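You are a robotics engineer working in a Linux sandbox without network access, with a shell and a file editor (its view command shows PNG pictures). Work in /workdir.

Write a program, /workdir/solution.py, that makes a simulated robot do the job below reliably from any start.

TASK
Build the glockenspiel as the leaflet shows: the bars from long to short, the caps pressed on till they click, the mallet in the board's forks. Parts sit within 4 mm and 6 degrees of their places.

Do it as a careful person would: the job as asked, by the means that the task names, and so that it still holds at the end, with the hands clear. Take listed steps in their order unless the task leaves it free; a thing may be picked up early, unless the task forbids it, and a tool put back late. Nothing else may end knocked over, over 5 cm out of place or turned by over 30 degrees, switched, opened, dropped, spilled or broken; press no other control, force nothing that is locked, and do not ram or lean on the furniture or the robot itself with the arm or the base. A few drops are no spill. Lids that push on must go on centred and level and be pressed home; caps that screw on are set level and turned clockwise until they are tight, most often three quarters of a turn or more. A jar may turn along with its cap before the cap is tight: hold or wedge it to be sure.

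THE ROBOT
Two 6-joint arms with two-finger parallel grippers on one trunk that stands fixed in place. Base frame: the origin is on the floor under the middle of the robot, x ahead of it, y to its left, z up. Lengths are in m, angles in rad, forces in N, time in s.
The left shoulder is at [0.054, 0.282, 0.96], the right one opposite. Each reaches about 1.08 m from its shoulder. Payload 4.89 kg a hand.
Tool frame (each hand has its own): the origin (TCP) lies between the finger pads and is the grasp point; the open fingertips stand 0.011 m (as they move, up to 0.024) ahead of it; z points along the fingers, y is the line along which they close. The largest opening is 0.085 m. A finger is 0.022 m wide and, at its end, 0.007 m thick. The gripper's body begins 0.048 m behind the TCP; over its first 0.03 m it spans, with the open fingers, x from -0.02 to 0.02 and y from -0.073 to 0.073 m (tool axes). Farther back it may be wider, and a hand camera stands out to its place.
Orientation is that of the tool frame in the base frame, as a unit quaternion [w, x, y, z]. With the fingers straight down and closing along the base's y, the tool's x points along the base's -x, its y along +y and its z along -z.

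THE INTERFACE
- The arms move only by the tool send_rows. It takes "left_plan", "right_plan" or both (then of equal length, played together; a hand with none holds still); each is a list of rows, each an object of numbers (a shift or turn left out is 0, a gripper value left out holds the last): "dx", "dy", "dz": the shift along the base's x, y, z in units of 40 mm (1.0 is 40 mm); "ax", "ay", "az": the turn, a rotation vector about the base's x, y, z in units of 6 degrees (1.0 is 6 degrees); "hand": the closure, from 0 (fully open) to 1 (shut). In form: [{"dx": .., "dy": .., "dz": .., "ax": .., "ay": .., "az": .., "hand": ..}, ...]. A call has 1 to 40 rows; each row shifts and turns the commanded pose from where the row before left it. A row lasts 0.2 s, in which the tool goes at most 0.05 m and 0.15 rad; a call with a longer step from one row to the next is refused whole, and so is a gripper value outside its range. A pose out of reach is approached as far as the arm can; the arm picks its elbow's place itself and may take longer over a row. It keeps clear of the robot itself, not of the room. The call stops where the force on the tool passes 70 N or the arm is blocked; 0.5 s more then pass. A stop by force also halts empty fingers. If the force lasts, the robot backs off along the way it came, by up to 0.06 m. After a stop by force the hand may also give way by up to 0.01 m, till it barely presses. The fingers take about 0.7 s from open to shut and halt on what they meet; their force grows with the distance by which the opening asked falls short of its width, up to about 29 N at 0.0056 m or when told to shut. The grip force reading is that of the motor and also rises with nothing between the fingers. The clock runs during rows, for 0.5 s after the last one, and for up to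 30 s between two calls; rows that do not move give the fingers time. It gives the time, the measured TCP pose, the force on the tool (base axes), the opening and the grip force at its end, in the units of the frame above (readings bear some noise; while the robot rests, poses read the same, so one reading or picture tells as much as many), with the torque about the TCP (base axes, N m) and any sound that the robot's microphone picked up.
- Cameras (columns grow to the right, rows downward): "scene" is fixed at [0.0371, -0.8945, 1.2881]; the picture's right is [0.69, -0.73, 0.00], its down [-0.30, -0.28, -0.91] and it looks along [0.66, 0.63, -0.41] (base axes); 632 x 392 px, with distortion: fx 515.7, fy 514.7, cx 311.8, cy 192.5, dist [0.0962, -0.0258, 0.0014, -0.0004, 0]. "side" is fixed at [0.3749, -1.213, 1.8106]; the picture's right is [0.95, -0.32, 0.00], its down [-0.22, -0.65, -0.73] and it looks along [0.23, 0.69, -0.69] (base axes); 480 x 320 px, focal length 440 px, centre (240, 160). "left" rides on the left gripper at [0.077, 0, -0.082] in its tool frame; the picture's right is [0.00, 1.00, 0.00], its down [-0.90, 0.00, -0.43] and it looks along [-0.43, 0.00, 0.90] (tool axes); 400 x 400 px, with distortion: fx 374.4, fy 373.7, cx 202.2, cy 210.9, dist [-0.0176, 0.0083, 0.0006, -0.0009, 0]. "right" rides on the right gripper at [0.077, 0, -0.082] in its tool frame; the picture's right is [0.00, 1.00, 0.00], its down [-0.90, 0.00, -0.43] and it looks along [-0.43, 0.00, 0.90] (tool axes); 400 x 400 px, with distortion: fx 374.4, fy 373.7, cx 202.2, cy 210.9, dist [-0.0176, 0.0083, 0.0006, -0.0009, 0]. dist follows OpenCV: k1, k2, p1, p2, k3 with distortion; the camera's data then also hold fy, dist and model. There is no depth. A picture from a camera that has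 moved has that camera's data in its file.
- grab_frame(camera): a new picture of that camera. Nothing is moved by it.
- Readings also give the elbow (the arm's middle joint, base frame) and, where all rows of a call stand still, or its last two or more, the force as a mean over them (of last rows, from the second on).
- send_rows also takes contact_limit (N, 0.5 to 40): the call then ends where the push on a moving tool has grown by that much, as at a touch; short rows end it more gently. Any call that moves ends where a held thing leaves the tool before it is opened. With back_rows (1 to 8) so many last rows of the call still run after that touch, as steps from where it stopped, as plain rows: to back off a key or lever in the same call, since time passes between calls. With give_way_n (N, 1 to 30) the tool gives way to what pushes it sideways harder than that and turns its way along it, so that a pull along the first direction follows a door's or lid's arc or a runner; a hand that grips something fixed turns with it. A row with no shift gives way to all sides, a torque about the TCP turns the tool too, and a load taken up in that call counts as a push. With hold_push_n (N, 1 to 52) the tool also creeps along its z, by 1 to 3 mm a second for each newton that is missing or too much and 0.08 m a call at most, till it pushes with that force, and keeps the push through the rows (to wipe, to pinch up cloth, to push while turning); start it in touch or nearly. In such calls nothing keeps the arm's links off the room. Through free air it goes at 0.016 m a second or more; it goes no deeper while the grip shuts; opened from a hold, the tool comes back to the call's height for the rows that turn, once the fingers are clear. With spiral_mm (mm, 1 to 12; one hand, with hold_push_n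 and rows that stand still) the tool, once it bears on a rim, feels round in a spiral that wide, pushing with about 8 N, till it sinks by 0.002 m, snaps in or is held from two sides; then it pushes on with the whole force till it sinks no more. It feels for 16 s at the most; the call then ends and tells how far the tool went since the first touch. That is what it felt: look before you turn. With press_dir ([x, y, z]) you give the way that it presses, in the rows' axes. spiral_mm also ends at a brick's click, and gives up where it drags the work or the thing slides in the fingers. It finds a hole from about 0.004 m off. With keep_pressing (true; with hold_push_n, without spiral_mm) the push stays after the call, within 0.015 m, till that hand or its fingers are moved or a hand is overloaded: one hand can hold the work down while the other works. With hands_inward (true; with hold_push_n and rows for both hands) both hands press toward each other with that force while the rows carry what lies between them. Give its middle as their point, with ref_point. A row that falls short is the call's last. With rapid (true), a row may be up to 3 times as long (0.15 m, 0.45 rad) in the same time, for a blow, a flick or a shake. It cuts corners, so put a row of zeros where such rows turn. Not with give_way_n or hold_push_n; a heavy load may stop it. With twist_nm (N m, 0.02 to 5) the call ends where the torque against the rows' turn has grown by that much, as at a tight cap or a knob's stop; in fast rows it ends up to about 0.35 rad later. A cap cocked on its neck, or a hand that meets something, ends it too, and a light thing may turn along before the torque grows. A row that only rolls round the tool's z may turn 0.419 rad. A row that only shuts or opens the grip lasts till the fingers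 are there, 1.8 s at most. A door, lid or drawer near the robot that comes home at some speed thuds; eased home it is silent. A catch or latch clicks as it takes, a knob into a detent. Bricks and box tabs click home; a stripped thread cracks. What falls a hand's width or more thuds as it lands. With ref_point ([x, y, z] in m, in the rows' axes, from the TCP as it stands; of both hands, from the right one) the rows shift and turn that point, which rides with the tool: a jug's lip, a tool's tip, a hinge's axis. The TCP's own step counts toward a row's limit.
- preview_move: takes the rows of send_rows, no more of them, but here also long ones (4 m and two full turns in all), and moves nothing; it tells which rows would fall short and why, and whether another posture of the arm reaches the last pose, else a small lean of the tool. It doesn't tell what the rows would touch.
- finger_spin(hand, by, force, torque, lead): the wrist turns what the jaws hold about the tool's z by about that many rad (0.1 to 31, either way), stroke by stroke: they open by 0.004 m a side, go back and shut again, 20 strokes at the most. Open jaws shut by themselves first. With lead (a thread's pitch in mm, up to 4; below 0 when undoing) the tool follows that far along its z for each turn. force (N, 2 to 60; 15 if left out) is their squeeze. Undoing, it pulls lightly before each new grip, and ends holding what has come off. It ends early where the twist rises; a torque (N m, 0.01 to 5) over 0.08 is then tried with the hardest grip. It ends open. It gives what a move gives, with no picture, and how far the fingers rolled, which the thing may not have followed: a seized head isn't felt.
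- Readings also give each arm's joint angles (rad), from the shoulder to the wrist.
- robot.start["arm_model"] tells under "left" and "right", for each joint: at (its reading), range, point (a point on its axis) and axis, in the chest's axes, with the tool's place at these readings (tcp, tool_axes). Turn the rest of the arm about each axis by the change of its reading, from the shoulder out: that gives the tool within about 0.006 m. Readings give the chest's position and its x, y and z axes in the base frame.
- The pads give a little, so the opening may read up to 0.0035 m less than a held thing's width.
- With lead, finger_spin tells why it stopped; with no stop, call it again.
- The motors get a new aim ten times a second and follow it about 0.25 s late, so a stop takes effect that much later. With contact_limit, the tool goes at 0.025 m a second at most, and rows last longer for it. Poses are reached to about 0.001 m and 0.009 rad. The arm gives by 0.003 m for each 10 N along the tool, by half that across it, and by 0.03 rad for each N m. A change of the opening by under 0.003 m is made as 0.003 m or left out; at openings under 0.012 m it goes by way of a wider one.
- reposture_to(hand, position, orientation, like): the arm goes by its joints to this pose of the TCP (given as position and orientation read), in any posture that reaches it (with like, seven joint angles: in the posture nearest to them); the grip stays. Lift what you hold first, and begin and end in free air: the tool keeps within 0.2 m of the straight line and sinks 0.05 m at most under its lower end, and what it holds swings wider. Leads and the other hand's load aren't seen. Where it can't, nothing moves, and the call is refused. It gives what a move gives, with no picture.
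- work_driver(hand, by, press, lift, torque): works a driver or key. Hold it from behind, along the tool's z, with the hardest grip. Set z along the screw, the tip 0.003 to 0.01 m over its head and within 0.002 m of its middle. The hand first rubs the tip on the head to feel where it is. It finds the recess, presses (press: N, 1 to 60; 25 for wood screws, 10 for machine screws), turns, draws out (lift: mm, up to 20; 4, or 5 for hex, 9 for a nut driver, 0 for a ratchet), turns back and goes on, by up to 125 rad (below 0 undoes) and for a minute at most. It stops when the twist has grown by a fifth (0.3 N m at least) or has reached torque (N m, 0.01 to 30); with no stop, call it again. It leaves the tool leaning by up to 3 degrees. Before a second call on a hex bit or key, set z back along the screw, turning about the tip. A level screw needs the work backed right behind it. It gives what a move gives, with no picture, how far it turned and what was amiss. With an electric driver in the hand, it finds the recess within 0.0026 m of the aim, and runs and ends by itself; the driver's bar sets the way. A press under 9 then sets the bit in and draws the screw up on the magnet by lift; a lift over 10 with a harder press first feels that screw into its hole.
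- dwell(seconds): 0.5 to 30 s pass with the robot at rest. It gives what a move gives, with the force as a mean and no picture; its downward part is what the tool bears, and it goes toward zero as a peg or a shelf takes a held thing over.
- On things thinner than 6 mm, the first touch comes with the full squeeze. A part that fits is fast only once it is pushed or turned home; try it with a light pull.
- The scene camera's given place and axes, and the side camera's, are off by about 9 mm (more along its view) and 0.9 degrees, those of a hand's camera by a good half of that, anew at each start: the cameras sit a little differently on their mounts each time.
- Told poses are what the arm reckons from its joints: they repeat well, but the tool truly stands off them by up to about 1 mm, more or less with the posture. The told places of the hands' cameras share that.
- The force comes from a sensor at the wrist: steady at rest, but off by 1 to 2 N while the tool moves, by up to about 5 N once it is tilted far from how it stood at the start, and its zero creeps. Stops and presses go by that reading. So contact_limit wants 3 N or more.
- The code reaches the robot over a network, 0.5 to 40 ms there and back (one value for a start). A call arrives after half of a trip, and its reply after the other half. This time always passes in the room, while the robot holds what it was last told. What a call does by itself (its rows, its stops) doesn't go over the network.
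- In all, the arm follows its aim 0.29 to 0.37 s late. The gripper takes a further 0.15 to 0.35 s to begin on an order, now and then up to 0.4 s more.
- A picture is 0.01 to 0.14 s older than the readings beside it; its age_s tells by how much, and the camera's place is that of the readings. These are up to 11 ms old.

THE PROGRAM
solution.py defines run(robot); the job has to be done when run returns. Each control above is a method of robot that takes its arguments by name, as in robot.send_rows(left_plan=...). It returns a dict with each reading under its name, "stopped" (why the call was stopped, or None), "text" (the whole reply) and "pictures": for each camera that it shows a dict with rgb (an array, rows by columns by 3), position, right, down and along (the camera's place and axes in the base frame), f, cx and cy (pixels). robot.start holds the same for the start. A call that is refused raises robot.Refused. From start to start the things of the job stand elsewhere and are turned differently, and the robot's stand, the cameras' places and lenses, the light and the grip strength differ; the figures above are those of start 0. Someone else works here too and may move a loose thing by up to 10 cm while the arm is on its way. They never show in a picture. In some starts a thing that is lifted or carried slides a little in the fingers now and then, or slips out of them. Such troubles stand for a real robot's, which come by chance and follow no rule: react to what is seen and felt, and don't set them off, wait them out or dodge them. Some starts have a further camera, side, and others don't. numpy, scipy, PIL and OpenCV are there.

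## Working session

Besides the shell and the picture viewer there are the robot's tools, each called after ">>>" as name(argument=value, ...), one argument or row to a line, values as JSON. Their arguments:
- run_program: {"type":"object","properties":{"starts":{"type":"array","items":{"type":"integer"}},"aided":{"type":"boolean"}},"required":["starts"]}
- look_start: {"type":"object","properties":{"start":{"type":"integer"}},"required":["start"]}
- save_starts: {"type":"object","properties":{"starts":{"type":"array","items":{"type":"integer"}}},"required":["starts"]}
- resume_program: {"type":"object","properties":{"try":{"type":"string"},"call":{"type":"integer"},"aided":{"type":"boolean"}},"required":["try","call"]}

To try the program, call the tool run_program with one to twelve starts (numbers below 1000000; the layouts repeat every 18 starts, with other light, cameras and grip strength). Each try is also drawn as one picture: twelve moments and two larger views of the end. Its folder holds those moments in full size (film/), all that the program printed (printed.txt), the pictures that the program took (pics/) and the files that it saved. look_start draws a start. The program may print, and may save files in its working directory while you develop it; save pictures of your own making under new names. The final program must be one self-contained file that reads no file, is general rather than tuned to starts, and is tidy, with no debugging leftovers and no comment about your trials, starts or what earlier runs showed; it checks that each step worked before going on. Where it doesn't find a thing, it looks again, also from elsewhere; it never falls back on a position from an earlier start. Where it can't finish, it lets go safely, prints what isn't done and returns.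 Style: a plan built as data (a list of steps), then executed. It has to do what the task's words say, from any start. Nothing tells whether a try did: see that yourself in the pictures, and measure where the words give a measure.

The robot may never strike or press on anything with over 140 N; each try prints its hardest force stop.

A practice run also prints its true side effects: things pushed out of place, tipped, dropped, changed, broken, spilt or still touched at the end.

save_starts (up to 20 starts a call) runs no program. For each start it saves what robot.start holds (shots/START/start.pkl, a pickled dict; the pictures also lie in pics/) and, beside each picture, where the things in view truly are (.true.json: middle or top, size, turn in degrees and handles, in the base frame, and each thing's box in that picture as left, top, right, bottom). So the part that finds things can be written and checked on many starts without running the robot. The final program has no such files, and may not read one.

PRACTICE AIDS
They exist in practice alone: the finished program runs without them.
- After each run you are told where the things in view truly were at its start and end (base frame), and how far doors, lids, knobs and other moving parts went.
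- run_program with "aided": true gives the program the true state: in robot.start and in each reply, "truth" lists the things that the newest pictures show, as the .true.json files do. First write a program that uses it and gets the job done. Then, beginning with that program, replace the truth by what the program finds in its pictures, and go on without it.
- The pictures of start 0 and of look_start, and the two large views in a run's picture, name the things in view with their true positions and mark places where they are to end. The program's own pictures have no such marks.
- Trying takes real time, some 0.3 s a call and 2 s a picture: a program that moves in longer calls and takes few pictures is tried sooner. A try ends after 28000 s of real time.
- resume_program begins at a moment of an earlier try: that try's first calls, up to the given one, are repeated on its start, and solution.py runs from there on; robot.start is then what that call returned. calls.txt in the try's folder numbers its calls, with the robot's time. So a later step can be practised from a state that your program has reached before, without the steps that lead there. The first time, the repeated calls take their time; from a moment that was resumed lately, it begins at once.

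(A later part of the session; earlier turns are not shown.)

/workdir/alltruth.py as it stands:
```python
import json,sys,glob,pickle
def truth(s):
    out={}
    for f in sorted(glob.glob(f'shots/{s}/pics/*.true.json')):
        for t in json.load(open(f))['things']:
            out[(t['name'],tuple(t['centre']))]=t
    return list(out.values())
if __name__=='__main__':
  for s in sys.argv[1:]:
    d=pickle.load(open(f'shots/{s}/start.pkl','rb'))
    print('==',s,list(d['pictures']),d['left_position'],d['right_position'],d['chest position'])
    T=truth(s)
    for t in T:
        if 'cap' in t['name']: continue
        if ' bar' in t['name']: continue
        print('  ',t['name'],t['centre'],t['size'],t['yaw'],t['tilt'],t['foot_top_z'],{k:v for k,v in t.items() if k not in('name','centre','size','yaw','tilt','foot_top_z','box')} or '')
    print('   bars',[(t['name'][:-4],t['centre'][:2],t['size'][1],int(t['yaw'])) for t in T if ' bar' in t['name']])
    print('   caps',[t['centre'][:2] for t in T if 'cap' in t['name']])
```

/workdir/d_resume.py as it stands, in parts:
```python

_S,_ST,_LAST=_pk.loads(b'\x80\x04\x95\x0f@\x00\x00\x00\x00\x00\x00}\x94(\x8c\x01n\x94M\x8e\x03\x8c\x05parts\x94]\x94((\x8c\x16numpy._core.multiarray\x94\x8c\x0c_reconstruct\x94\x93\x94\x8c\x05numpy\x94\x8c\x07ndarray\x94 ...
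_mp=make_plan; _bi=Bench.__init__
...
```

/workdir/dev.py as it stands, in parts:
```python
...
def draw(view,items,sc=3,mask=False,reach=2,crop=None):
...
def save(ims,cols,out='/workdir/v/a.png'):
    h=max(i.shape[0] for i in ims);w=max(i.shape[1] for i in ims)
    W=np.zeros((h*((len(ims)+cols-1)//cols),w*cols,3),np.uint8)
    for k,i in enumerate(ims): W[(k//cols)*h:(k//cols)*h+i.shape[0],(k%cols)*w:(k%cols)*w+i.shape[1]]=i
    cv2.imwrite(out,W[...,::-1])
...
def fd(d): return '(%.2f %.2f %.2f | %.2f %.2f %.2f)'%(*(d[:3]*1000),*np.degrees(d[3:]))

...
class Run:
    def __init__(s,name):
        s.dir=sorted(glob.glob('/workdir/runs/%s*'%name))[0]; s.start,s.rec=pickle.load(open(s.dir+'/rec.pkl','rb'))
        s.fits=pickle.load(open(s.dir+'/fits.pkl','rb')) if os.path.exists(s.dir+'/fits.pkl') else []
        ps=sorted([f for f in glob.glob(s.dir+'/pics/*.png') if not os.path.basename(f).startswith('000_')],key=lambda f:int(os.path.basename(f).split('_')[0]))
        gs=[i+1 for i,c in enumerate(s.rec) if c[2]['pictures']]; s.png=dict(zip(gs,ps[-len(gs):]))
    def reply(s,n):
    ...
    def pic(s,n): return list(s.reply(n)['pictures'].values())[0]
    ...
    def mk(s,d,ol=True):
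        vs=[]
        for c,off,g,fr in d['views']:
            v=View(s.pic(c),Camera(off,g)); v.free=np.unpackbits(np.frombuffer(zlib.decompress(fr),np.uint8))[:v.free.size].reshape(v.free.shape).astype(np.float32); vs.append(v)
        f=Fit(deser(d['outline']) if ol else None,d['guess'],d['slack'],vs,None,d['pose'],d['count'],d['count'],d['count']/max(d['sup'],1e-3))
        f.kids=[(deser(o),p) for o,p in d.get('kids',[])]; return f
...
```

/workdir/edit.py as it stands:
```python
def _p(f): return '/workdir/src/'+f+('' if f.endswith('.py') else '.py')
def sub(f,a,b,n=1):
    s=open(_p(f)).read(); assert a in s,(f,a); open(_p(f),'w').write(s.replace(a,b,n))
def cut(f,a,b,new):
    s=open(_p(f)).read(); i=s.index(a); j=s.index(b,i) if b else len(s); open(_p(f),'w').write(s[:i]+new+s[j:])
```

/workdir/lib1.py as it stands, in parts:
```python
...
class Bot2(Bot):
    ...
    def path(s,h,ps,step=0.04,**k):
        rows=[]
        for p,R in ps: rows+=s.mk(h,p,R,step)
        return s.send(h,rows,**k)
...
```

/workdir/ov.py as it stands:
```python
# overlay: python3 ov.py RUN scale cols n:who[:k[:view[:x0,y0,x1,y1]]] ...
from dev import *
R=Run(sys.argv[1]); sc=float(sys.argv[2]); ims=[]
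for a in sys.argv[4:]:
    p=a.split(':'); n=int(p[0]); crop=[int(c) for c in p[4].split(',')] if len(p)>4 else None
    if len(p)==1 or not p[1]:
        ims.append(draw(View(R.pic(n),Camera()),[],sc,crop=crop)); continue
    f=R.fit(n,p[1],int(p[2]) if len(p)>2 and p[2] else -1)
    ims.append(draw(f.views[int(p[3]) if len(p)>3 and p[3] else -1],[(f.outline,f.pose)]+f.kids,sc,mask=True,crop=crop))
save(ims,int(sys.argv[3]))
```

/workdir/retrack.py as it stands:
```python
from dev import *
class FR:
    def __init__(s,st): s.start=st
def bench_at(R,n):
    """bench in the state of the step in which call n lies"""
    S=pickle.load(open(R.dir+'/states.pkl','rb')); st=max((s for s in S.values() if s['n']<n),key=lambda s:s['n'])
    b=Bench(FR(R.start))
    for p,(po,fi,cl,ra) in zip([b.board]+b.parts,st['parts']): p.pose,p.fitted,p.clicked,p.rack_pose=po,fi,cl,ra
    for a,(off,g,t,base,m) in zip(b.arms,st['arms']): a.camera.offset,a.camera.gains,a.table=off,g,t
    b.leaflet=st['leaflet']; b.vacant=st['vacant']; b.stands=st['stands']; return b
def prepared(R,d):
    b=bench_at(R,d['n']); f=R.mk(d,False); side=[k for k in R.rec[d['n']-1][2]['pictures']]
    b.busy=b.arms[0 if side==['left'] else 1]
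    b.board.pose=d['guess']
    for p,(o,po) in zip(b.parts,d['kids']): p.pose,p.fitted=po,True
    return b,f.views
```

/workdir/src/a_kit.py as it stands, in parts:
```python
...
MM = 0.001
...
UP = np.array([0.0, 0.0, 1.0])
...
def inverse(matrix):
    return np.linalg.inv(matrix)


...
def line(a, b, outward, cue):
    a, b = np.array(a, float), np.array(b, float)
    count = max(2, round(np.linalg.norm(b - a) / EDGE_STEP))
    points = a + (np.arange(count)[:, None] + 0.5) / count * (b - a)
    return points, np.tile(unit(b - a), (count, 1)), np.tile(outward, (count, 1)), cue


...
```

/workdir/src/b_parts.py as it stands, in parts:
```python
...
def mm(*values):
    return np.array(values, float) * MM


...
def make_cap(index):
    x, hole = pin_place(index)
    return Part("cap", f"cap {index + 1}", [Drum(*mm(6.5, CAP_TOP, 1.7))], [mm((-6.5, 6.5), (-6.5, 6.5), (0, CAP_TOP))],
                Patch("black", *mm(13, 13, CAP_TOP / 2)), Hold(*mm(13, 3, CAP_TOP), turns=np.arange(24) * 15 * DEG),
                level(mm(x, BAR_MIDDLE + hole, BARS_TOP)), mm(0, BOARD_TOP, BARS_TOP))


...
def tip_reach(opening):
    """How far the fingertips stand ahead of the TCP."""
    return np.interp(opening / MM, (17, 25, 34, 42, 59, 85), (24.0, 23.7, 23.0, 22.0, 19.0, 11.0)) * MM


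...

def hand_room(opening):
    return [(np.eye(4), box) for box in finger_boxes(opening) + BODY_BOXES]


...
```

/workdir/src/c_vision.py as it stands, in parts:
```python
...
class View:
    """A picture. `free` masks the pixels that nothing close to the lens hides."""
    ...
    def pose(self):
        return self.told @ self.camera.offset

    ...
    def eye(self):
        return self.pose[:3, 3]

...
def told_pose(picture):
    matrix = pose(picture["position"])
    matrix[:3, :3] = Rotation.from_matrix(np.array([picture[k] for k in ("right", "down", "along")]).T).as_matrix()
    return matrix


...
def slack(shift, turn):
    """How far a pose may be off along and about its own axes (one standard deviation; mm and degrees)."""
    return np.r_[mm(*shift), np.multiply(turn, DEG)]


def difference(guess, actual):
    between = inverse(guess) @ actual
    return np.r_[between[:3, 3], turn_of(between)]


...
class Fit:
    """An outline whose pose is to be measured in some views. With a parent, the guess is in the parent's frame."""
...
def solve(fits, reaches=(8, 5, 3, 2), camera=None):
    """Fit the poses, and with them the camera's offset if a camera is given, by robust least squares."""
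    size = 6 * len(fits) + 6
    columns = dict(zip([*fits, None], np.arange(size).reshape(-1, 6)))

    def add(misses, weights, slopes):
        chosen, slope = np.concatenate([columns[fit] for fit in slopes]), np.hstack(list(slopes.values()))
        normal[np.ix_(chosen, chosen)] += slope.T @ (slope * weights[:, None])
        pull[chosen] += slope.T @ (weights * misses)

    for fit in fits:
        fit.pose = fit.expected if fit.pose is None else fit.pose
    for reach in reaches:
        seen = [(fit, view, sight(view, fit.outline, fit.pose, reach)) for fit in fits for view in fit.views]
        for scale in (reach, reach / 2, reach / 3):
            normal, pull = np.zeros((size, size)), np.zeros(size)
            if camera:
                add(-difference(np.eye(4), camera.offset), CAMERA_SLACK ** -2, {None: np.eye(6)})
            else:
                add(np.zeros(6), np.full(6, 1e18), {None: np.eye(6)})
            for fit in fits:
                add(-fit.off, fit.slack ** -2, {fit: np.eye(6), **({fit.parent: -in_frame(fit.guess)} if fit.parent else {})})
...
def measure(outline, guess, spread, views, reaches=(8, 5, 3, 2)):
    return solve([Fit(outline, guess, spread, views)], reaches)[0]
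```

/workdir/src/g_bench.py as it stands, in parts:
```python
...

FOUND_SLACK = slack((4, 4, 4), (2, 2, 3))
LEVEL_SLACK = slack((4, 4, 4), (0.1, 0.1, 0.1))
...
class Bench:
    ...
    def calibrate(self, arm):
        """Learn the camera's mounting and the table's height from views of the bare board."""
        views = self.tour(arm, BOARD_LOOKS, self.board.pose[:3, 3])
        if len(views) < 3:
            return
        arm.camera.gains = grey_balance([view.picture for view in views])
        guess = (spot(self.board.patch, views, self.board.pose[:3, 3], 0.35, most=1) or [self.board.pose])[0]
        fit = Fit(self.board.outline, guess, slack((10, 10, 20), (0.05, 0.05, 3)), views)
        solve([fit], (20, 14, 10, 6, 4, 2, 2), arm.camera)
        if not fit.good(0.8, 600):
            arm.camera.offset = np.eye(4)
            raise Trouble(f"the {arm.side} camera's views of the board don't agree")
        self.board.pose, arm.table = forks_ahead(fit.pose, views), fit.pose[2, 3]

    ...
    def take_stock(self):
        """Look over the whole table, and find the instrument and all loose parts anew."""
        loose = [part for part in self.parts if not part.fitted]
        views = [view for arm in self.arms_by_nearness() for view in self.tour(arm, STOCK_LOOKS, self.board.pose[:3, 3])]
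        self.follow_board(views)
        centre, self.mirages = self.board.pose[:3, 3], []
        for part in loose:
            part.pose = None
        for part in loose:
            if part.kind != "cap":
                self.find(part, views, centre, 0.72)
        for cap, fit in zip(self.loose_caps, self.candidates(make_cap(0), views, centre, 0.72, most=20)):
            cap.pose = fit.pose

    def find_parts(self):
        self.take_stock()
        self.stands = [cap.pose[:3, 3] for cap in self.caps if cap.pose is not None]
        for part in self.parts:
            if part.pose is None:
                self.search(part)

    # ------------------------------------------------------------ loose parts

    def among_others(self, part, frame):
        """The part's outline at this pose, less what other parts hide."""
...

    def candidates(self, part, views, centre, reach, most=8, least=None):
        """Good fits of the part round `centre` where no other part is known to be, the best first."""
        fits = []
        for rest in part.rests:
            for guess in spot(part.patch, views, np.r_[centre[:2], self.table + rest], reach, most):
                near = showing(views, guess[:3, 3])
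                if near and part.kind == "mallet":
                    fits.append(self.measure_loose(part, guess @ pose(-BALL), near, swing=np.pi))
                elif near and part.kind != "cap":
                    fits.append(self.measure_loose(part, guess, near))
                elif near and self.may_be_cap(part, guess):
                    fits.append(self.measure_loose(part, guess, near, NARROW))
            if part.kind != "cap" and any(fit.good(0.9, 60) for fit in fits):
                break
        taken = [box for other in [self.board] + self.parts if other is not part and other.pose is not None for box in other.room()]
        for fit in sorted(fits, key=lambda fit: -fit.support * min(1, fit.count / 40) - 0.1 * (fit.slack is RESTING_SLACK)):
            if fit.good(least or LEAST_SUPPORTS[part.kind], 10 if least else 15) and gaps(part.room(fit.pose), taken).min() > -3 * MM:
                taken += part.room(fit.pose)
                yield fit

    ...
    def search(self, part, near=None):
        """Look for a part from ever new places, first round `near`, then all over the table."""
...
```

```bash
cd /workdir && awk '/STEP fit the green rail/,/STEP fit the red bar/' runs/024_start15/log.txt | grep -v "settle\|travel" | cut -c1-140 | sed -n 24,70p | awk '!/see_held/ || NR%2==0'; awk '/STEP calibrate the left/,/STEP find the leaflet/' runs/024_start15/log.txt | cut -c1-140; python3 -c "
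from alltruth import truth
for t in truth(15)[:3]: print(t)"
```

```text
  fit see_held green rail [130] (831.6 -221.3 851.8|y78.4 t0.5) d (-0.25 -0.20 0.05|0.09 0.29 0.05) sup 0.94 n114
  track 2 [130] (881.9 -94.3 720.8|y-105.2 t0.0) d (-0.07 -0.04 0.43|0.00 0.01 -0.04) sup 0.96
  fit see_held green rail [138] (862.9 -89.1 752.3|y78.1 t0.2) d (0.52 -0.08 0.08|0.09 -0.22 -0.13) sup 0.92 n110
  track 2 [130, 138] (881.8 -94.2 720.7|y-105.1 t0.0) d (-0.03 -0.06 0.41|-0.01 0.02 0.03) sup 0.94
   #139 lower r n1 {'contact_limit': 5.0} t216 [864.2 -91.7 775.3] F [-0.4, -0.7, -1.1] w16.0 the force on the tool changed   
  fit see_held green rail [140] (862.7 -88.9 744.4|y78.2 t0.4) d (0.21 0.12 -0.05|0.10 0.00 0.06) sup 0.94 n112
  fit see_held green rail [143] (832.3 -219.6 852.2|y78.2 t0.3) d (-0.20 0.37 0.24|-0.02 0.11 0.06) sup 0.93 n116
  track 2 [143] (882.0 -94.0 721.1|y-105.2 t0.0) d (-0.23 0.06 0.76|0.00 -0.02 -0.04) sup 0.94
  fit see_held green rail [150] (863.5 -87.1 752.4|y78.0 t0.1) d (0.27 -0.37 -0.10|0.12 -0.15 -0.17) sup 0.94 n112
  track 2 [143, 150] (881.9 -94.0 721.0|y-105.1 t0.0) d (-0.02 -0.08 0.70|-0.02 -0.01 0.05) sup 0.94
   #151 lower r n1 {'contact_limit': 5.0} t232 [864.7 -89.3 777.2] F [0.4, 0.5, 0.7] w16.0 the force on the tool changed   
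  fit see_held green rail [152] (863.4 -86.8 746.3|y78.0 t0.6) d (-0.40 -0.07 -0.22|0.03 -0.20 0.01) sup 0.95 n113
  fit see_held green rail [155] (831.2 -222.3 852.4|y78.1 t0.2) d (-0.01 0.16 -0.06|-0.01 0.22 0.06) sup 0.95 n115
  track 2 [155] (882.1 -94.2 720.7|y-105.2 t0.0) d (0.18 0.24 0.40|0.01 0.00 -0.06) sup 0.93
  fit see_held green rail [162] (862.9 -90.3 752.0|y78.2 t0.3) d (0.30 -0.07 0.10|-0.00 -0.13 -0.03) sup 0.93 n111
  track 2 [155, 162] (882.0 -94.2 720.7|y-105.1 t0.0) d (-0.03 -0.06 0.35|-0.00 0.02 0.03) sup 0.93
   #163 lower r n1 {'contact_limit': 5.0} t247 [863.7 -92.6 761.7] F [-0.9, 0.8, 0.2] w16.0 the force on the tool changed   
  fit see_held green rail [164] (862.7 -89.2 730.5|y78.2 t0.6) d (0.74 -0.10 -0.27|-0.04 -0.39 0.05) sup 0.93 n111
   #165 release r n1  t249 [863.7 -92.6 761.8] F [-0.1, 0.6, 0.8] w22.8   
   #166 release r n4  t250 [864.1 -93.  811.9] F [0.2, 1.0, -1.6] w22.8   
  track 3 [167] (881.2 -93.9 720.9|y-105.0 t0.1) d (-0.05 -0.86 0.57|-0.09 0.05 0.13) sup 0.93
  seated green rail [167] (-0.99 0.89 -2.01|0.15 1.23 -0.23) sup 0.98 n250
STEP fit the red bar after #167
STEP calibrate the left camera after #7
   #8 travel l n17  t18 [ 784.1  -31.4 1051.2] F [-0.1, -0.4, 0.1] w85.2   
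   #10 travel l n9  t21 [869.   19.3 937.8] F [0.6, -1.1, 0.0] w85.2   
   #12 travel l n9  t24 [725.  -16.  879.1] F [0.3, -0.8, 0.8] w85.2   
   #14 travel l n11  t26 [ 777.4 -144.5  920.4] F [-0.9, 0.2, 1.2] w85.2   
   #16 travel l n9  t29 [721.4 -70.7 950.7] F [-0.4, -0.9, 0.3] w85.2   
  fit calibrate  [9, 11, 13, 15, 17] (882.1 -94.6 719.1|y75.0 t0.1) d (1.66 -3.09 -1.15|-0.02 -0.06 -1.00) sup 0.95 n2022
  camera (-1.60 -1.84 -8.34|-0.04 0.14 0.14) [0.9532164  0.98173517 1.0699301 ]
STEP calibrate the right camera after #17
   #18 travel l n17  t34 [ 437.6  451.9 1129.7] F [0.4, -0.1, 0.2] w85.2   
   #19 travel r n15  t37 [ 803.5 -126.2 1058.2] F [-0.5, 0.2, 0.3] w85.2   
   #21 travel r n9  t40 [ 852.2 -200.4  936.1] F [0.1, 0.5, 0.1] w85.2   
   #23 travel r n9  t42 [ 717.1 -140.   877. ] F [1.5, -0.6, 0.8] w85.2   
   #25 travel r n11  t45 [829.4 -34.  935.3] F [0.0, 0.5, 0.4] w85.2   
   #27 travel r n9  t48 [762.3 -79.8 950.8] F [-0.7, 1.4, 0.1] w85.2   
  fit calibrate  [20, 22, 24, 26, 28] (881.4 -94.2 720.3|y74.8 t0.0) d (-5.02 -2.94 1.22|-0.00 -0.03 2.75) sup 0.90 n1934
  camera (0.26 -3.14 -1.78|-0.24 -0.46 -0.79) [0.9473684  0.98611116 1.073593  ]
STEP find the leaflet after #28
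{'name': 'glockenspiel board', 'centre': [0.882, -0.096, 0.735], 'size': [0.31, 0.225, 0.031], 'yaw': -105.0, 'tilt': 0, 'foot_top_z': [0.72, 0.751], 'box': [239, 126, 311, 200]}
{'name': 'red felted rail', 'centre': [0.805, -0.323, 0.739], 'size': [0.294, 0.016, 0.038], 'yaw': -2.0, 'tilt': 0, 'foot_top_z': [0.72, 0.758], 'box': [232, 206, 320, 237]}
{'name': 'green felted rail', 'centre': [0.849, -0.373, 0.736], 'size': [0.294, 0.016, 0.032], 'yaw': 2.0, 'tilt': 0, 'foot_top_z': [0.72, 0.752], 'box': [252, 213, 339, 251]}
```

```bash
cd /workdir && cat > t31.py <<'E'
from dev import *
ims=[]
for name,n in (('024_start15',22),('024_start36',11),('024_start13',24)):
    R=Run(name)
    d=[f for f in R.fits if f['who']=='calibrate' and f['n']>=n][0]
    f=R.mk(d); v=f.views[2]
    im=np.float32(v.picture['rgb'])/255
    im=np.uint8(255*im**0.6)
    ims.append(cv2.resize(im[260:],None,fx=4,fy=4,interpolation=cv2.INTER_CUBIC))
save(ims,1)
E
python3 t31.py
```

```text
(no output)
```

View /workdir/v/a.png

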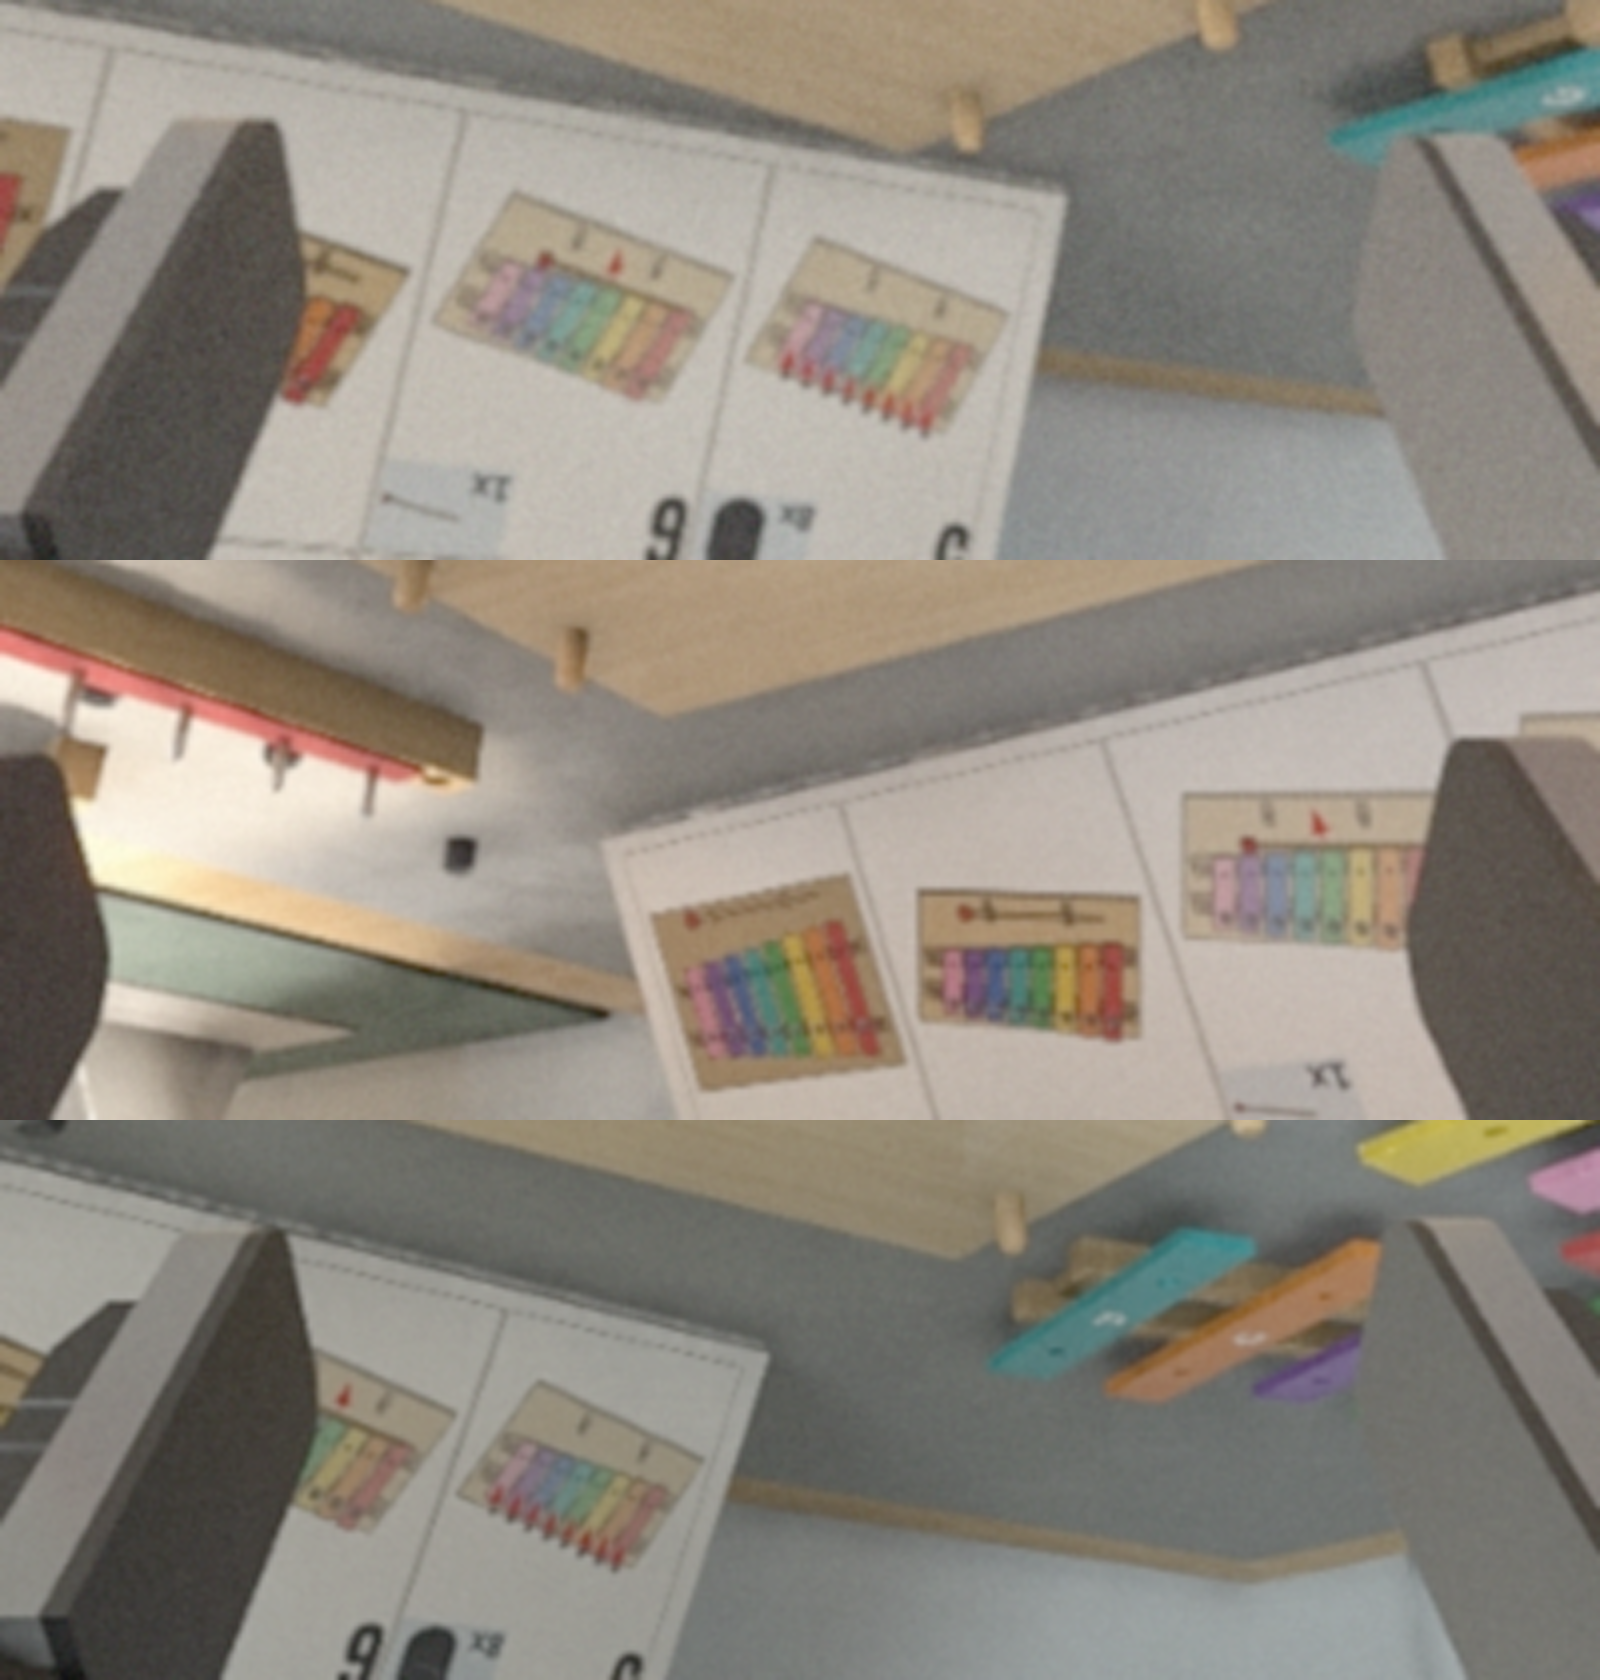

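```bash
cd /workdir && cat > t32.py <<'E'
from dev import *
@dataclass
class Pads:
    gap: float
    tip: float
    far: float=-11
    near: tuple=(9.5,-0.6)
    def edges(s,eye):
        for side in (-1,1):
            y=side*s.gap
            yield line(mm(s.far,y,s.tip-20),mm(s.far,y,s.tip-4),(-1,0,0),"dark")
            yield line(mm(-7,y,s.tip),mm(7,y,s.tip),(0,0,1),"dark")
            yield line(mm(s.near[0],y+side*1,s.tip+s.near[1]),mm(s.near[0],y+side*6.5,s.tip+s.near[1]),(0,0,1),"dark")
def cal_sets(name):
    R=Run(name)
    for d in R.fits:
        if d['who']!='calibrate' or d['sup']<0.8: continue
        f=R.mk(d); c=d['views'][0][0]; side=list(R.rec[c-1][2]['pictures'])[0]
        tools=[]; ws=[]
        for (c,*_) in d['views']:
            r=R.rec[c-2][2]; tools.append(pose(r[side+'_position'],Rotation.from_quat(np.roll(r[side+'_orientation'],-1)).as_rotvec())); ws.append(r[side+'_width'])
        cam=f.views[0].camera
        for v in f.views: v.camera=cam
        st=R.start; t0=pose(st[side+'_position'],Rotation.from_quat(np.roll(st[side+'_orientation'],-1)).as_rotvec())
        mount=inverse(t0)@told_pose(st['pictures'][side])
        yield side,f,cam,tools,ws,mount
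if __name__=='__main__':
  ims=[]; offs=[]
  for name in [os.path.basename(p) for p in sorted(glob.glob('runs/024*'))]:
    for side,f,cam,tools,ws,mount in cal_sets(name):
        vs=[]
        for v in f.views:
            u=View(v.picture,cam); u.told=mount; vs.append(u)
        g=measure([Pads(42.5,11)],np.eye(4),slack((4,4,4),(.01,.01,.5)),vs,(14,9,5,3,2))
        print(name,side,np.round(np.array(ws)*1000,1),fd(g.off),'%.2f'%g.support); offs.append(g.off)
        if len(ims)<3: ims.append(draw(vs[2],[(g.outline,g.pose)],4,crop=(0,270,400,400)))
  print(fd(np.mean(offs,0)),fd(np.std(offs,0))); save(ims,1)
E
python3 t32.py
```

```text
024_start10 left [85.1 85.1 85.1 85.1 85.1] (0.95 -0.62 -0.04 | -0.00 -0.00 0.36) 0.92
024_start10 right [85.1 85.1 85.1 85.1 85.1] (1.53 0.25 -0.12 | 0.00 -0.00 -0.13) 0.80
024_start11 left [85.3 85.3 85.3 85.3 85.3] (0.16 0.47 1.02 | 0.00 -0.00 0.11) 0.96
024_start11 right [85.3 85.3 85.3 85.3 85.3] (0.21 0.82 0.48 | 0.00 -0.00 -0.10) 0.88
024_start13 left [85.1 85.1 85.1 85.1 85.1] (0.40 -0.04 0.48 | 0.00 -0.00 -0.03) 0.86
024_start13 right [85.1 85.1 85.1 85.1 85.1] (0.59 0.60 -0.40 | 0.00 -0.00 -0.01) 0.86
024_start15 left [85.2 85.2 85.2 85.2 85.2] (0.56 0.93 0.32 | -0.00 -0.00 0.01) 0.84
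024_start15 right [85.2 85.2 85.2 85.2 85.2] (0.55 1.97 -0.70 | 0.00 -0.00 -0.16) 0.74
024_start16 left [85.2 85.2 85.2 85.2 85.2] (-0.02 -1.35 0.58 | -0.00 -0.00 0.07) 0.86
024_start16 right [85.2 85.2 85.2 85.2 85.2] (0.14 -0.54 0.11 | -0.00 -0.00 0.03) 0.77
024_start24 left [85.1 85.1 85.1 85.1 85.1] (1.11 -0.41 0.51 | -0.00 -0.00 0.24) 0.92
024_start24 right [85.1 85.1 85.1 85.1 85.1] (0.98 -1.04 -0.11 | -0.00 -0.00 -0.06) 0.74
024_start25 left [85.2 85.2 85.2 85.2 85.2] (1.07 1.03 -0.36 | -0.00 -0.00 0.24) 0.83
024_start25 right [85.2 85.2 85.2 85.2 85.2] (0.39 0.47 0.04 | -0.00 -0.00 0.24) 0.71
024_start36 left [85.1 85.1 85.1 85.1 85.1] (-0.03 -0.74 0.26 | -0.00 -0.00 0.45) 0.93
024_start36 right [85.1 85.1 85.1 85.1 85.1] (0.75 0.28 -0.44 | -0.00 -0.00 -0.02) 0.86
(0.58 0.13 0.10 | -0.00 -0.00 0.08) (0.44 0.85 0.44 | 0.00 0.00 0.17)
```

View /workdir/v/a.png

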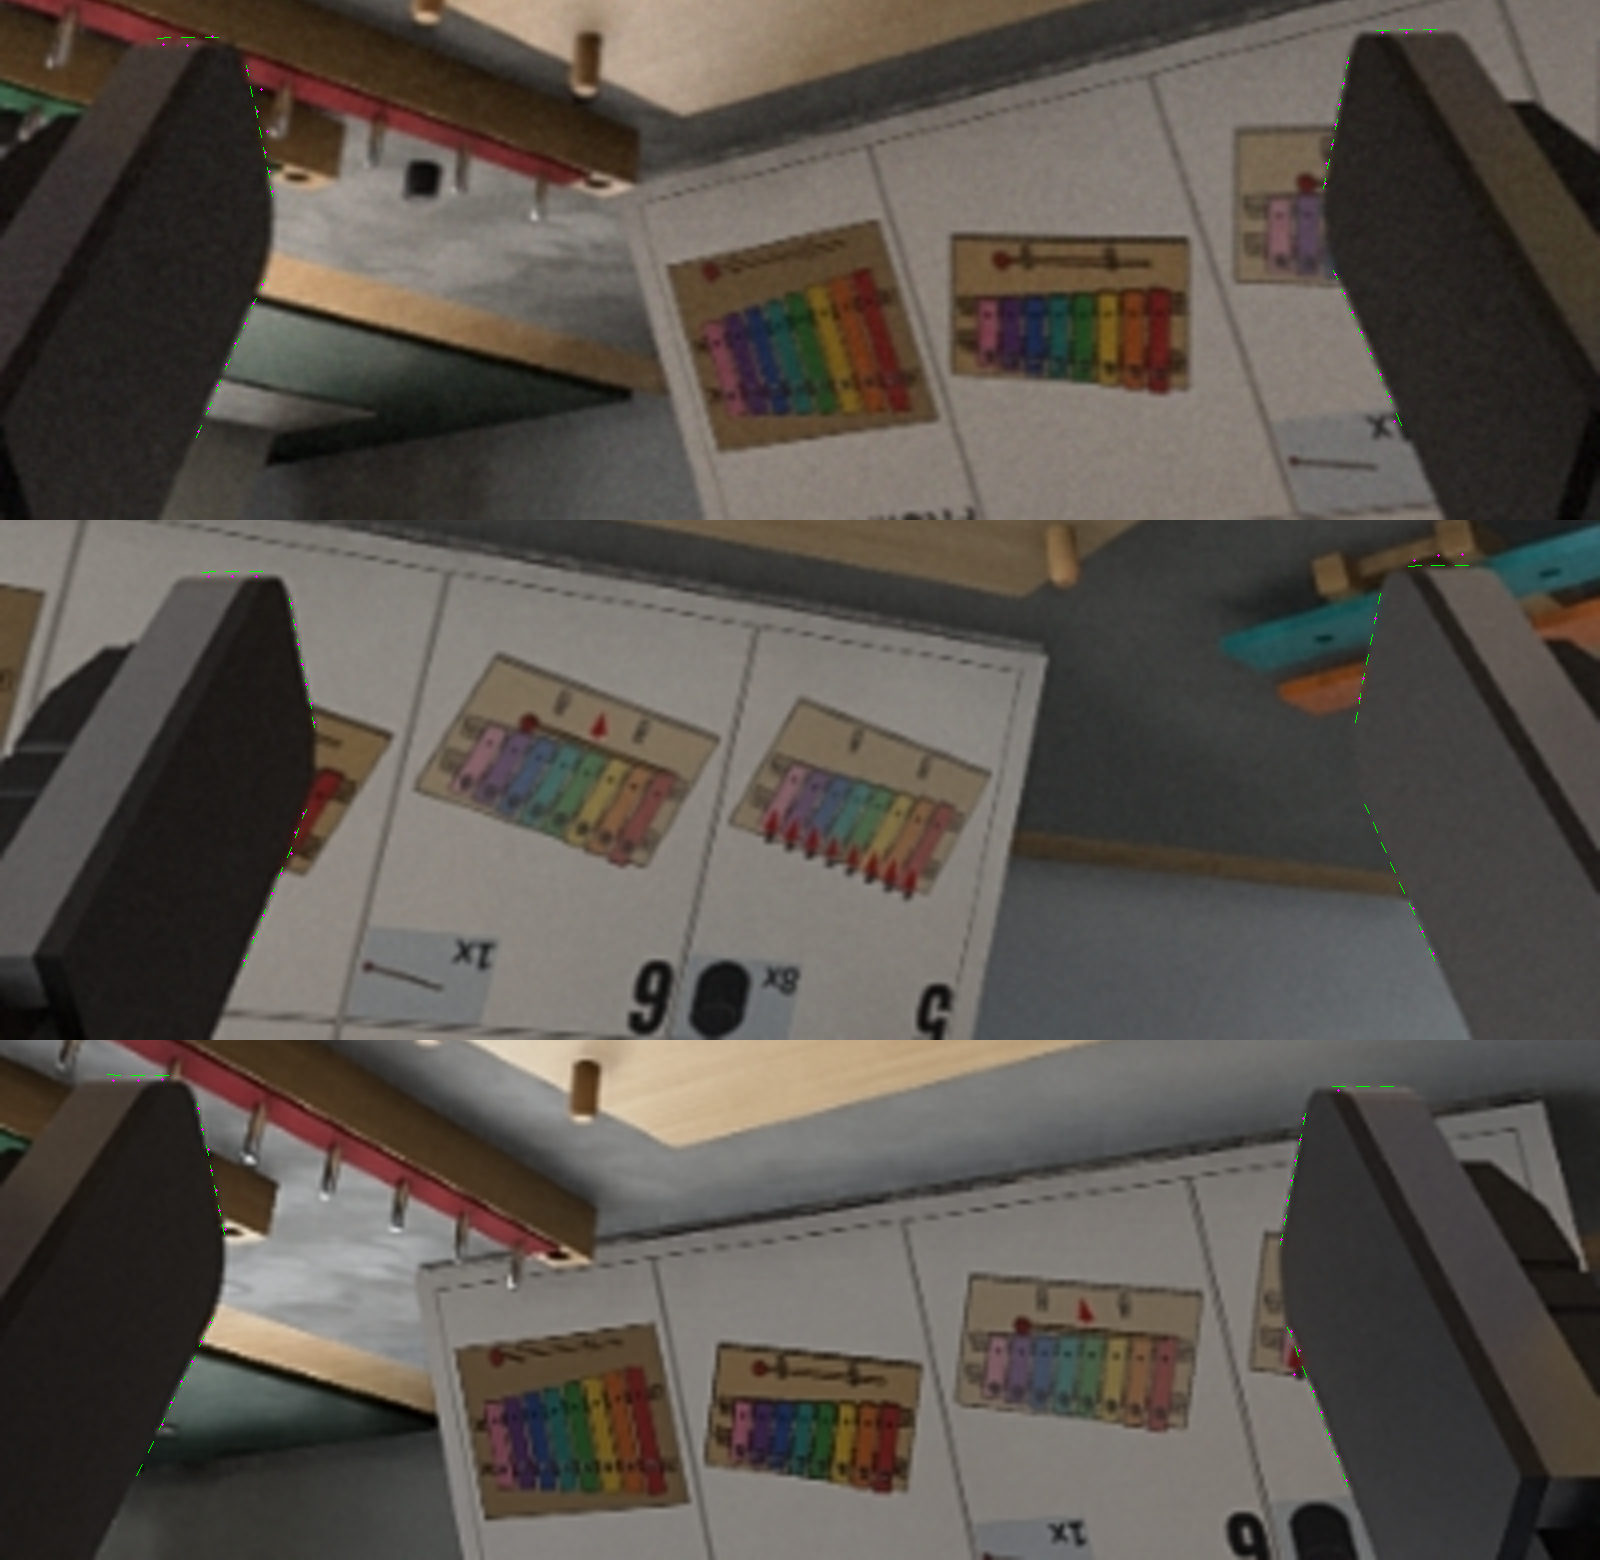

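```bash
cd /workdir && python3 - <<'E'
from edit import *
sub('b_parts','''def hand_room(opening):''','''@dataclass
class Pads:
    """The edges of the two finger pads, in the tool frame, that the hand's camera sees against the ground."""
    opening: float

    def edges(self, eye):
        tip = tip_reach(self.opening) / MM
        for side in (-1, 1):
            y = side * self.opening / 2 / MM
            yield line(mm(-11, y, tip - 20), mm(-11, y, tip - 4), (-1, 0, 0), "dark")
            yield line(mm(-7, y, tip), mm(7, y, tip), UP, "dark")
            yield line(mm(10.2, y + side, tip - 1.6), mm(10.2, y + side * 6.5, tip - 1.6), UP, "dark")


def hand_room(opening):''')
E
cat > t33.py <<'E'
from dev import *
from t32 import cal_sets
from alltruth import truth
A=[];B=[]
for name in [os.path.basename(p) for p in sorted(glob.glob('runs/024*'))]:
    T=truth(int(name.split('start')[1])%18)[0]
    for side,f,cam,tools,ws,mount in cal_sets(name):
        old=cam.offset.copy(); p0=f.pose
        fit=Fit(f.outline,f.guess,f.slack,f.views,pose=f.pose)
        pads=[Fit([Pads(w)],v.told@inverse(mount),np.full(6,1e-6),[View(v.picture,cam)]) for v,w in zip(f.views,ws)]
        solve([fit,*pads],(12,8,5,3,2,2),cam)
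        e0,e1=[np.r_[(p[:2,3]-T['centre'][:2]),p[2,3]-0.72]*1000 for p in (p0,fit.pose)]; A.append(e0);B.append(e1)
        print(name,side[0],fd(difference(old,cam.offset)),'sup %.2f>%.2f pads %.2f'%(f.support,fit.support,sum(p.found for p in pads)/sum(p.visible for p in pads)),e0.round(1),e1.round(1))
print(np.mean(A,0),np.std(A,0),np.mean(B,0),np.std(B,0))
E
python3 t33.py
```

```text
024_start10 l (0.90 0.68 -0.01 | 0.08 -0.13 -0.02) sup 0.98>0.98 pads 0.93 [-0.9 -1.  -0.3] [-0.8 -1.1 -0.1]
024_start10 r (-0.20 1.14 0.03 | 0.14 0.02 0.04) sup 0.99>0.99 pads 0.72 [-1.2  0.6 -0.7] [-1.   0.6 -0.5]
024_start11 l (-0.65 0.54 -1.14 | 0.04 0.10 -0.02) sup 0.99>0.96 pads 0.94 [ 2.   1.7 -1.5] [ 1.8  1.9 -0.8]
024_start11 r (-1.24 0.31 -0.67 | -0.01 0.18 -0.00) sup 0.99>0.99 pads 0.91 [ 1.4  1.  -2.1] [ 1.5  1.  -1.5]
024_start13 l (0.05 0.63 -0.42 | 0.05 -0.01 0.01) sup 0.98>0.97 pads 0.86 [ 0.8  0.2 -1.5] [ 0.9  0.2 -1.1]
024_start13 r (-0.85 0.22 0.31 | 0.03 0.12 -0.02) sup 0.99>0.99 pads 0.87 [ 0.8 -0.  -0.8] [ 1.   0.1 -0.9]
024_start15 l (-1.39 0.71 -0.44 | 0.09 0.20 -0.03) sup 0.95>0.95 pads 0.85 [ 0.1  1.4 -0.9] [ 0.1  1.6 -0.6]
024_start15 r (-2.98 -0.23 0.66 | -0.15 0.42 -0.06) sup 0.90>0.88 pads 0.73 [-0.6  1.8  0.3] [0.2 2.3 0.8]
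024_start16 l (1.97 0.06 -0.70 | -0.05 -0.29 0.01) sup 0.91>0.90 pads 0.87 [ 0.2 -0.4 -1.8] [ 0.3 -0.4 -1.2]
024_start16 r (0.73 0.14 -0.18 | 0.02 -0.10 -0.02) sup 0.99>0.99 pads 0.76 [-0.7  0.3 -0.7] [-0.7  0.3 -0.7]
024_start24 l (0.44 1.31 -0.32 | 0.12 -0.05 -0.17) sup 0.86>0.87 pads 0.92 [-0.4 -0.7 -1.7] [-0.2 -0.9 -1.1]
024_start24 r (1.69 0.91 0.16 | 0.14 -0.26 0.05) sup 0.89>0.89 pads 0.74 [-0.6 -1.2 -0.2] [-0.4 -1.1 -0.3]
024_start25 l (-1.51 0.79 0.27 | 0.12 0.22 -0.03) sup 0.98>0.98 pads 0.84 [-0.4  0.9 -0.9] [-0.3  1.  -1. ]
024_start25 r (-0.65 0.29 -0.18 | 0.03 0.10 -0.03) sup 0.99>0.99 pads 0.74 [-0.7  0.3 -0.3] [-0.7  0.3 -0.1]
024_start36 l (1.02 0.24 -0.25 | 0.01 -0.14 -0.02) sup 1.00>0.99 pads 0.92 [ 0.4  0.8 -0.2] [0.5 0.8 0.1]
024_start36 r (-0.36 0.39 0.36 | 0.07 0.05 0.04) sup 0.99>0.99 pads 0.91 [-0.3  0.1 -0.2] [-0.2  0.1 -0.3]
[ 0.00484397  0.36868291 -0.84213704] [0.87195256 0.86904049 0.67701978] [ 0.11340272  0.42022768 -0.57441276] [0.80151988 0.98212626 0.5691475 ]
```

```bash
cd /workdir && python3 - <<'E'
from edit import *
sub('g_bench','''        """Learn the camera's mounting and the table's height from views of the bare board."""''','''        """Learn the camera's mounting and the table's height from views of the bare board and of the fingers."""''')
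sub('g_bench','''        fit = Fit(self.board.outline, guess, slack((10, 10, 20), (0.05, 0.05, 3)), views)
        solve([fit], (20, 14, 10, 6, 4, 2, 2), arm.camera)
''','''        fit = Fit(self.board.outline, guess, slack((10, 10, 20), (0.05, 0.05, 3)), views)
        solve([fit], (20, 14, 10, 6, 4), arm.camera)
        pads = [Fit([Pads(arm.opening)], view.told @ inverse(arm.mount), FIXED_SLACK, [View(view.picture, arm.camera)])
                for view in views]
        solve([fit, *pads], (12, 8, 5, 3, 2, 2), arm.camera)
''')
sub('g_bench','''FOUND_SLACK =''','''FIXED_SLACK = np.full(6, 1e-6)
FOUND_SLACK =''')
sub('c_vision','''    for fit in fits:
        fit.pose = fit.expected if fit.pose is None else fit.pose
''','''    for fit in fits:
        fit.pose = fit.expected if fit.pose is None else fit.pose
        fit.count = fit.found = fit.visible = 0
''')
sub('g_bench','''self.candidates(make_cap(0), views, centre, 0.72, most=20)''','''self.candidates(make_cap(0), views, centre, 0.72, most=40)''')
sub('g_bench','''    def candidates(self, part, views, centre, reach, most=8, least=None):''','''    def candidates(self, part, views, centre, reach, most=12, least=None):''')
sub('g_bench','''        for part in self.parts:
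            if part.pose is None:
                self.search(part)
''','''        for part in self.parts:
            if part.pose is None:
                try:
                    self.search(part)
                except Trouble as trouble:
                    print(f"To be looked for again at its turn: {trouble}.")
''')
E
python3 tstock.py 024_start13 024_start10 024_start11 024_start15 024_start16 024_start24 024_start25 024_start36 2>&1 | tail -30
```

```text
024_start13 4 58 12 21.9s missing [] 881,-262 841,-377 955,-36 675,-337 750,-387 1021,-274 810,-268 652,-387
024_start10 2 57 12 19.7s missing [] 1033,-375 603,-236 649,-229 847,-460 594,-299 903,-388 786,-459 710,-468
024_start11 1 58 12 21.6s missing [] 876,-384 626,-154 592,-374 633,-101 697,-411 655,-228 767,-401 607,-405
024_start15 1 57 12 23.3s missing [] 764,-498 695,-415 652,-372 856,-459 728,-468 812,-478 632,-315 982,-313
024_start16 2 57 12 23.4s missing [] 983,-325 630,-205 785,-354 953,-86 801,-426 688,-394 973,-470 731,-432
024_start24 1 58 12 22.6s missing [] 640,-60 934,-177 698,-328 1003,-291 896,-126 848,-252 772,-288 644,-239
024_start25 3 57 12 28.3s missing [] 877,-313 634,-347 947,-7 952,-249 783,-341 936,-122 644,-107 923,-327
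024_start36 1 57 12 24.7s missing [] 676,-386 722,-387 878,-367 637,-265 757,-420 997,-412 813,-366 642,-457
   OFF pink bar [0.709, 0.19, 0.734] (526.5 -523.9 750.8 | yaw 90.24 tilt 0.00)
```

```bash
cd /workdir && grep "pink bar" runs/024_start36/log.txt | cut -c1-150 | head -20; python3 ov.py 024_start36 1 3 36 38 40 42 44 46 2>&1 | tail -1;  grep -n "fit cand.*\[" runs/024_start36/log.txt | head -3 | cut -c1-100
```

```text
  fit candidates pink bar [55, 57] (693.5 249.4 734.9|y171.8 t0.9) d (-0.35 -0.57 2.95|0.11 0.86 0.49) sup 0.62 n136
  fit candidates pink bar [42] (523.7 -529.9 731.8|y90.4 t0.0) d (0.60 3.71 0.00|-0.00 0.00 -1.64) sup 0.64 n74
  fit candidates pink bar [42] (523.8 -529.7 732.2|y90.3 t0.2) d (0.17 -0.04 0.40|-0.12 0.11 -0.02) sup 0.64 n74
  fit candidates pink bar [42] (523.6 -499.9 731.8|y90.2 t0.0) d (0.35 3.91 0.00|-0.00 -0.00 2.19) sup 0.68 n57
  fit candidates pink bar [42] (523.4 -493.4 730.7|y90.2 t0.1) d (6.46 0.16 -1.04|-0.01 -0.05 0.02) sup 0.70 n54
  fit candidates pink bar [42] (522.0 -533.3 719.8|y90.4 t0.0) d (0.10 2.49 0.00|-0.00 0.00 -1.60) sup 0.64 n77
  fit candidates pink bar [42] (522.0 -533.3 719.6|y90.3 t0.2) d (0.07 0.02 -0.13|-0.11 -0.12 -0.06) sup 0.61 n74
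  fit candidates pink bar [55, 57] (722.2 241.4 719.8|y170.8 t0.0) d (0.41 -0.70 -0.00|-0.00 -0.00 2.77) sup 0.77 n25
  fit candidates pink bar [55, 57] (719.7 241.6 719.2|y171.0 t0.1) d (2.50 0.22 -0.57|-0.02 -0.14 0.23) sup 0.80 n26
  fit candidates pink bar [55, 57] (693.5 249.3 735.0|y171.9 t1.2) d (1.57 4.04 -15.73|0.31 1.17 0.36) sup 0.62 n134
  fit candidates pink bar [42] (526.5 -524.2 750.8|y90.3 t0.0) d (0.06 3.96 0.00|-0.00 -0.00 2.33) sup 0.70 n72
  fit candidates pink bar [42] (526.5 -524.1 750.5|y90.4 t0.1) d (0.10 0.05 -0.26|-0.04 -0.09 0.02) sup 0.72 n74
STEP fit the pink bar after #223
plan pink bar (722.2 241.4 719.8|y170.8 t0.0) right lean -5 cant 17 x -5 open 41 turns 180 0 1.7s
  fit confirm pink bar [226] (723.8 240.1 719.8|y-8.4 t0.0) d (1.79 -1.09 -0.01|0.00 0.00 0.87) sup 0.17 n12
  fit confirm pink bar [226] (724.3 240.2 719.0|y-9.3 t0.5) d (0.46 0.25 -0.84|0.00 0.45 -0.91) sup 0.13 n10
  fit candidates pink bar [229] (708.6 190.4 731.8|y171.6 t0.0) d (0.52 0.55 0.04|0.00 0.00 -0.42) sup 1.00 n111
plan pink bar (708.6 190.4 731.8|y171.6 t0.0) right lean 15 cant -0 x -3 open 41 turns 180 0 0.1s
  fit confirm pink bar [232] (708.7 190.2 732.0|y-8.5 t0.0) d (0.06 -0.20 0.20|-0.00 -0.01 -0.08) sup 1.00 n154
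  fit see_held pink bar [236] (708.9 191.0 731.9|y-8.5 t0.2) d (0.11 0.75 -0.19|-0.21 0.13 -0.02) sup 0.98 n133
IndexError: list index out of range
48:  fit candidates red rail [44, 38, 36] (768.9 -328.5 720.1|y2.3 t0.0) d (1.47 0.71 0.34|-0.00 -0.
49:  fit candidates red rail [44, 38, 36] (768.2 -327.6 723.0|y2.2 t1.8) d (-0.63 0.96 2.90|1.75 0.6
50:  fit candidates red rail [44, 42] (694.2 -331.8 719.8|y2.3 t0.0) d (-7.24 1.08 0.04|-0.00 -0.00 
```

```bash
cd /workdir && python3 - <<'E'
from dev import *
R=Run('024_start36'); ns=[n for n in R.png if 30<n<=57]; print(ns)
ims=[R.pic(n)['rgb'] for n in ns[-12:]]
save(ims,4)
E
```

```text
[32, 34, 36, 38, 40, 42, 44, 47, 49, 51, 53, 55, 57]
```

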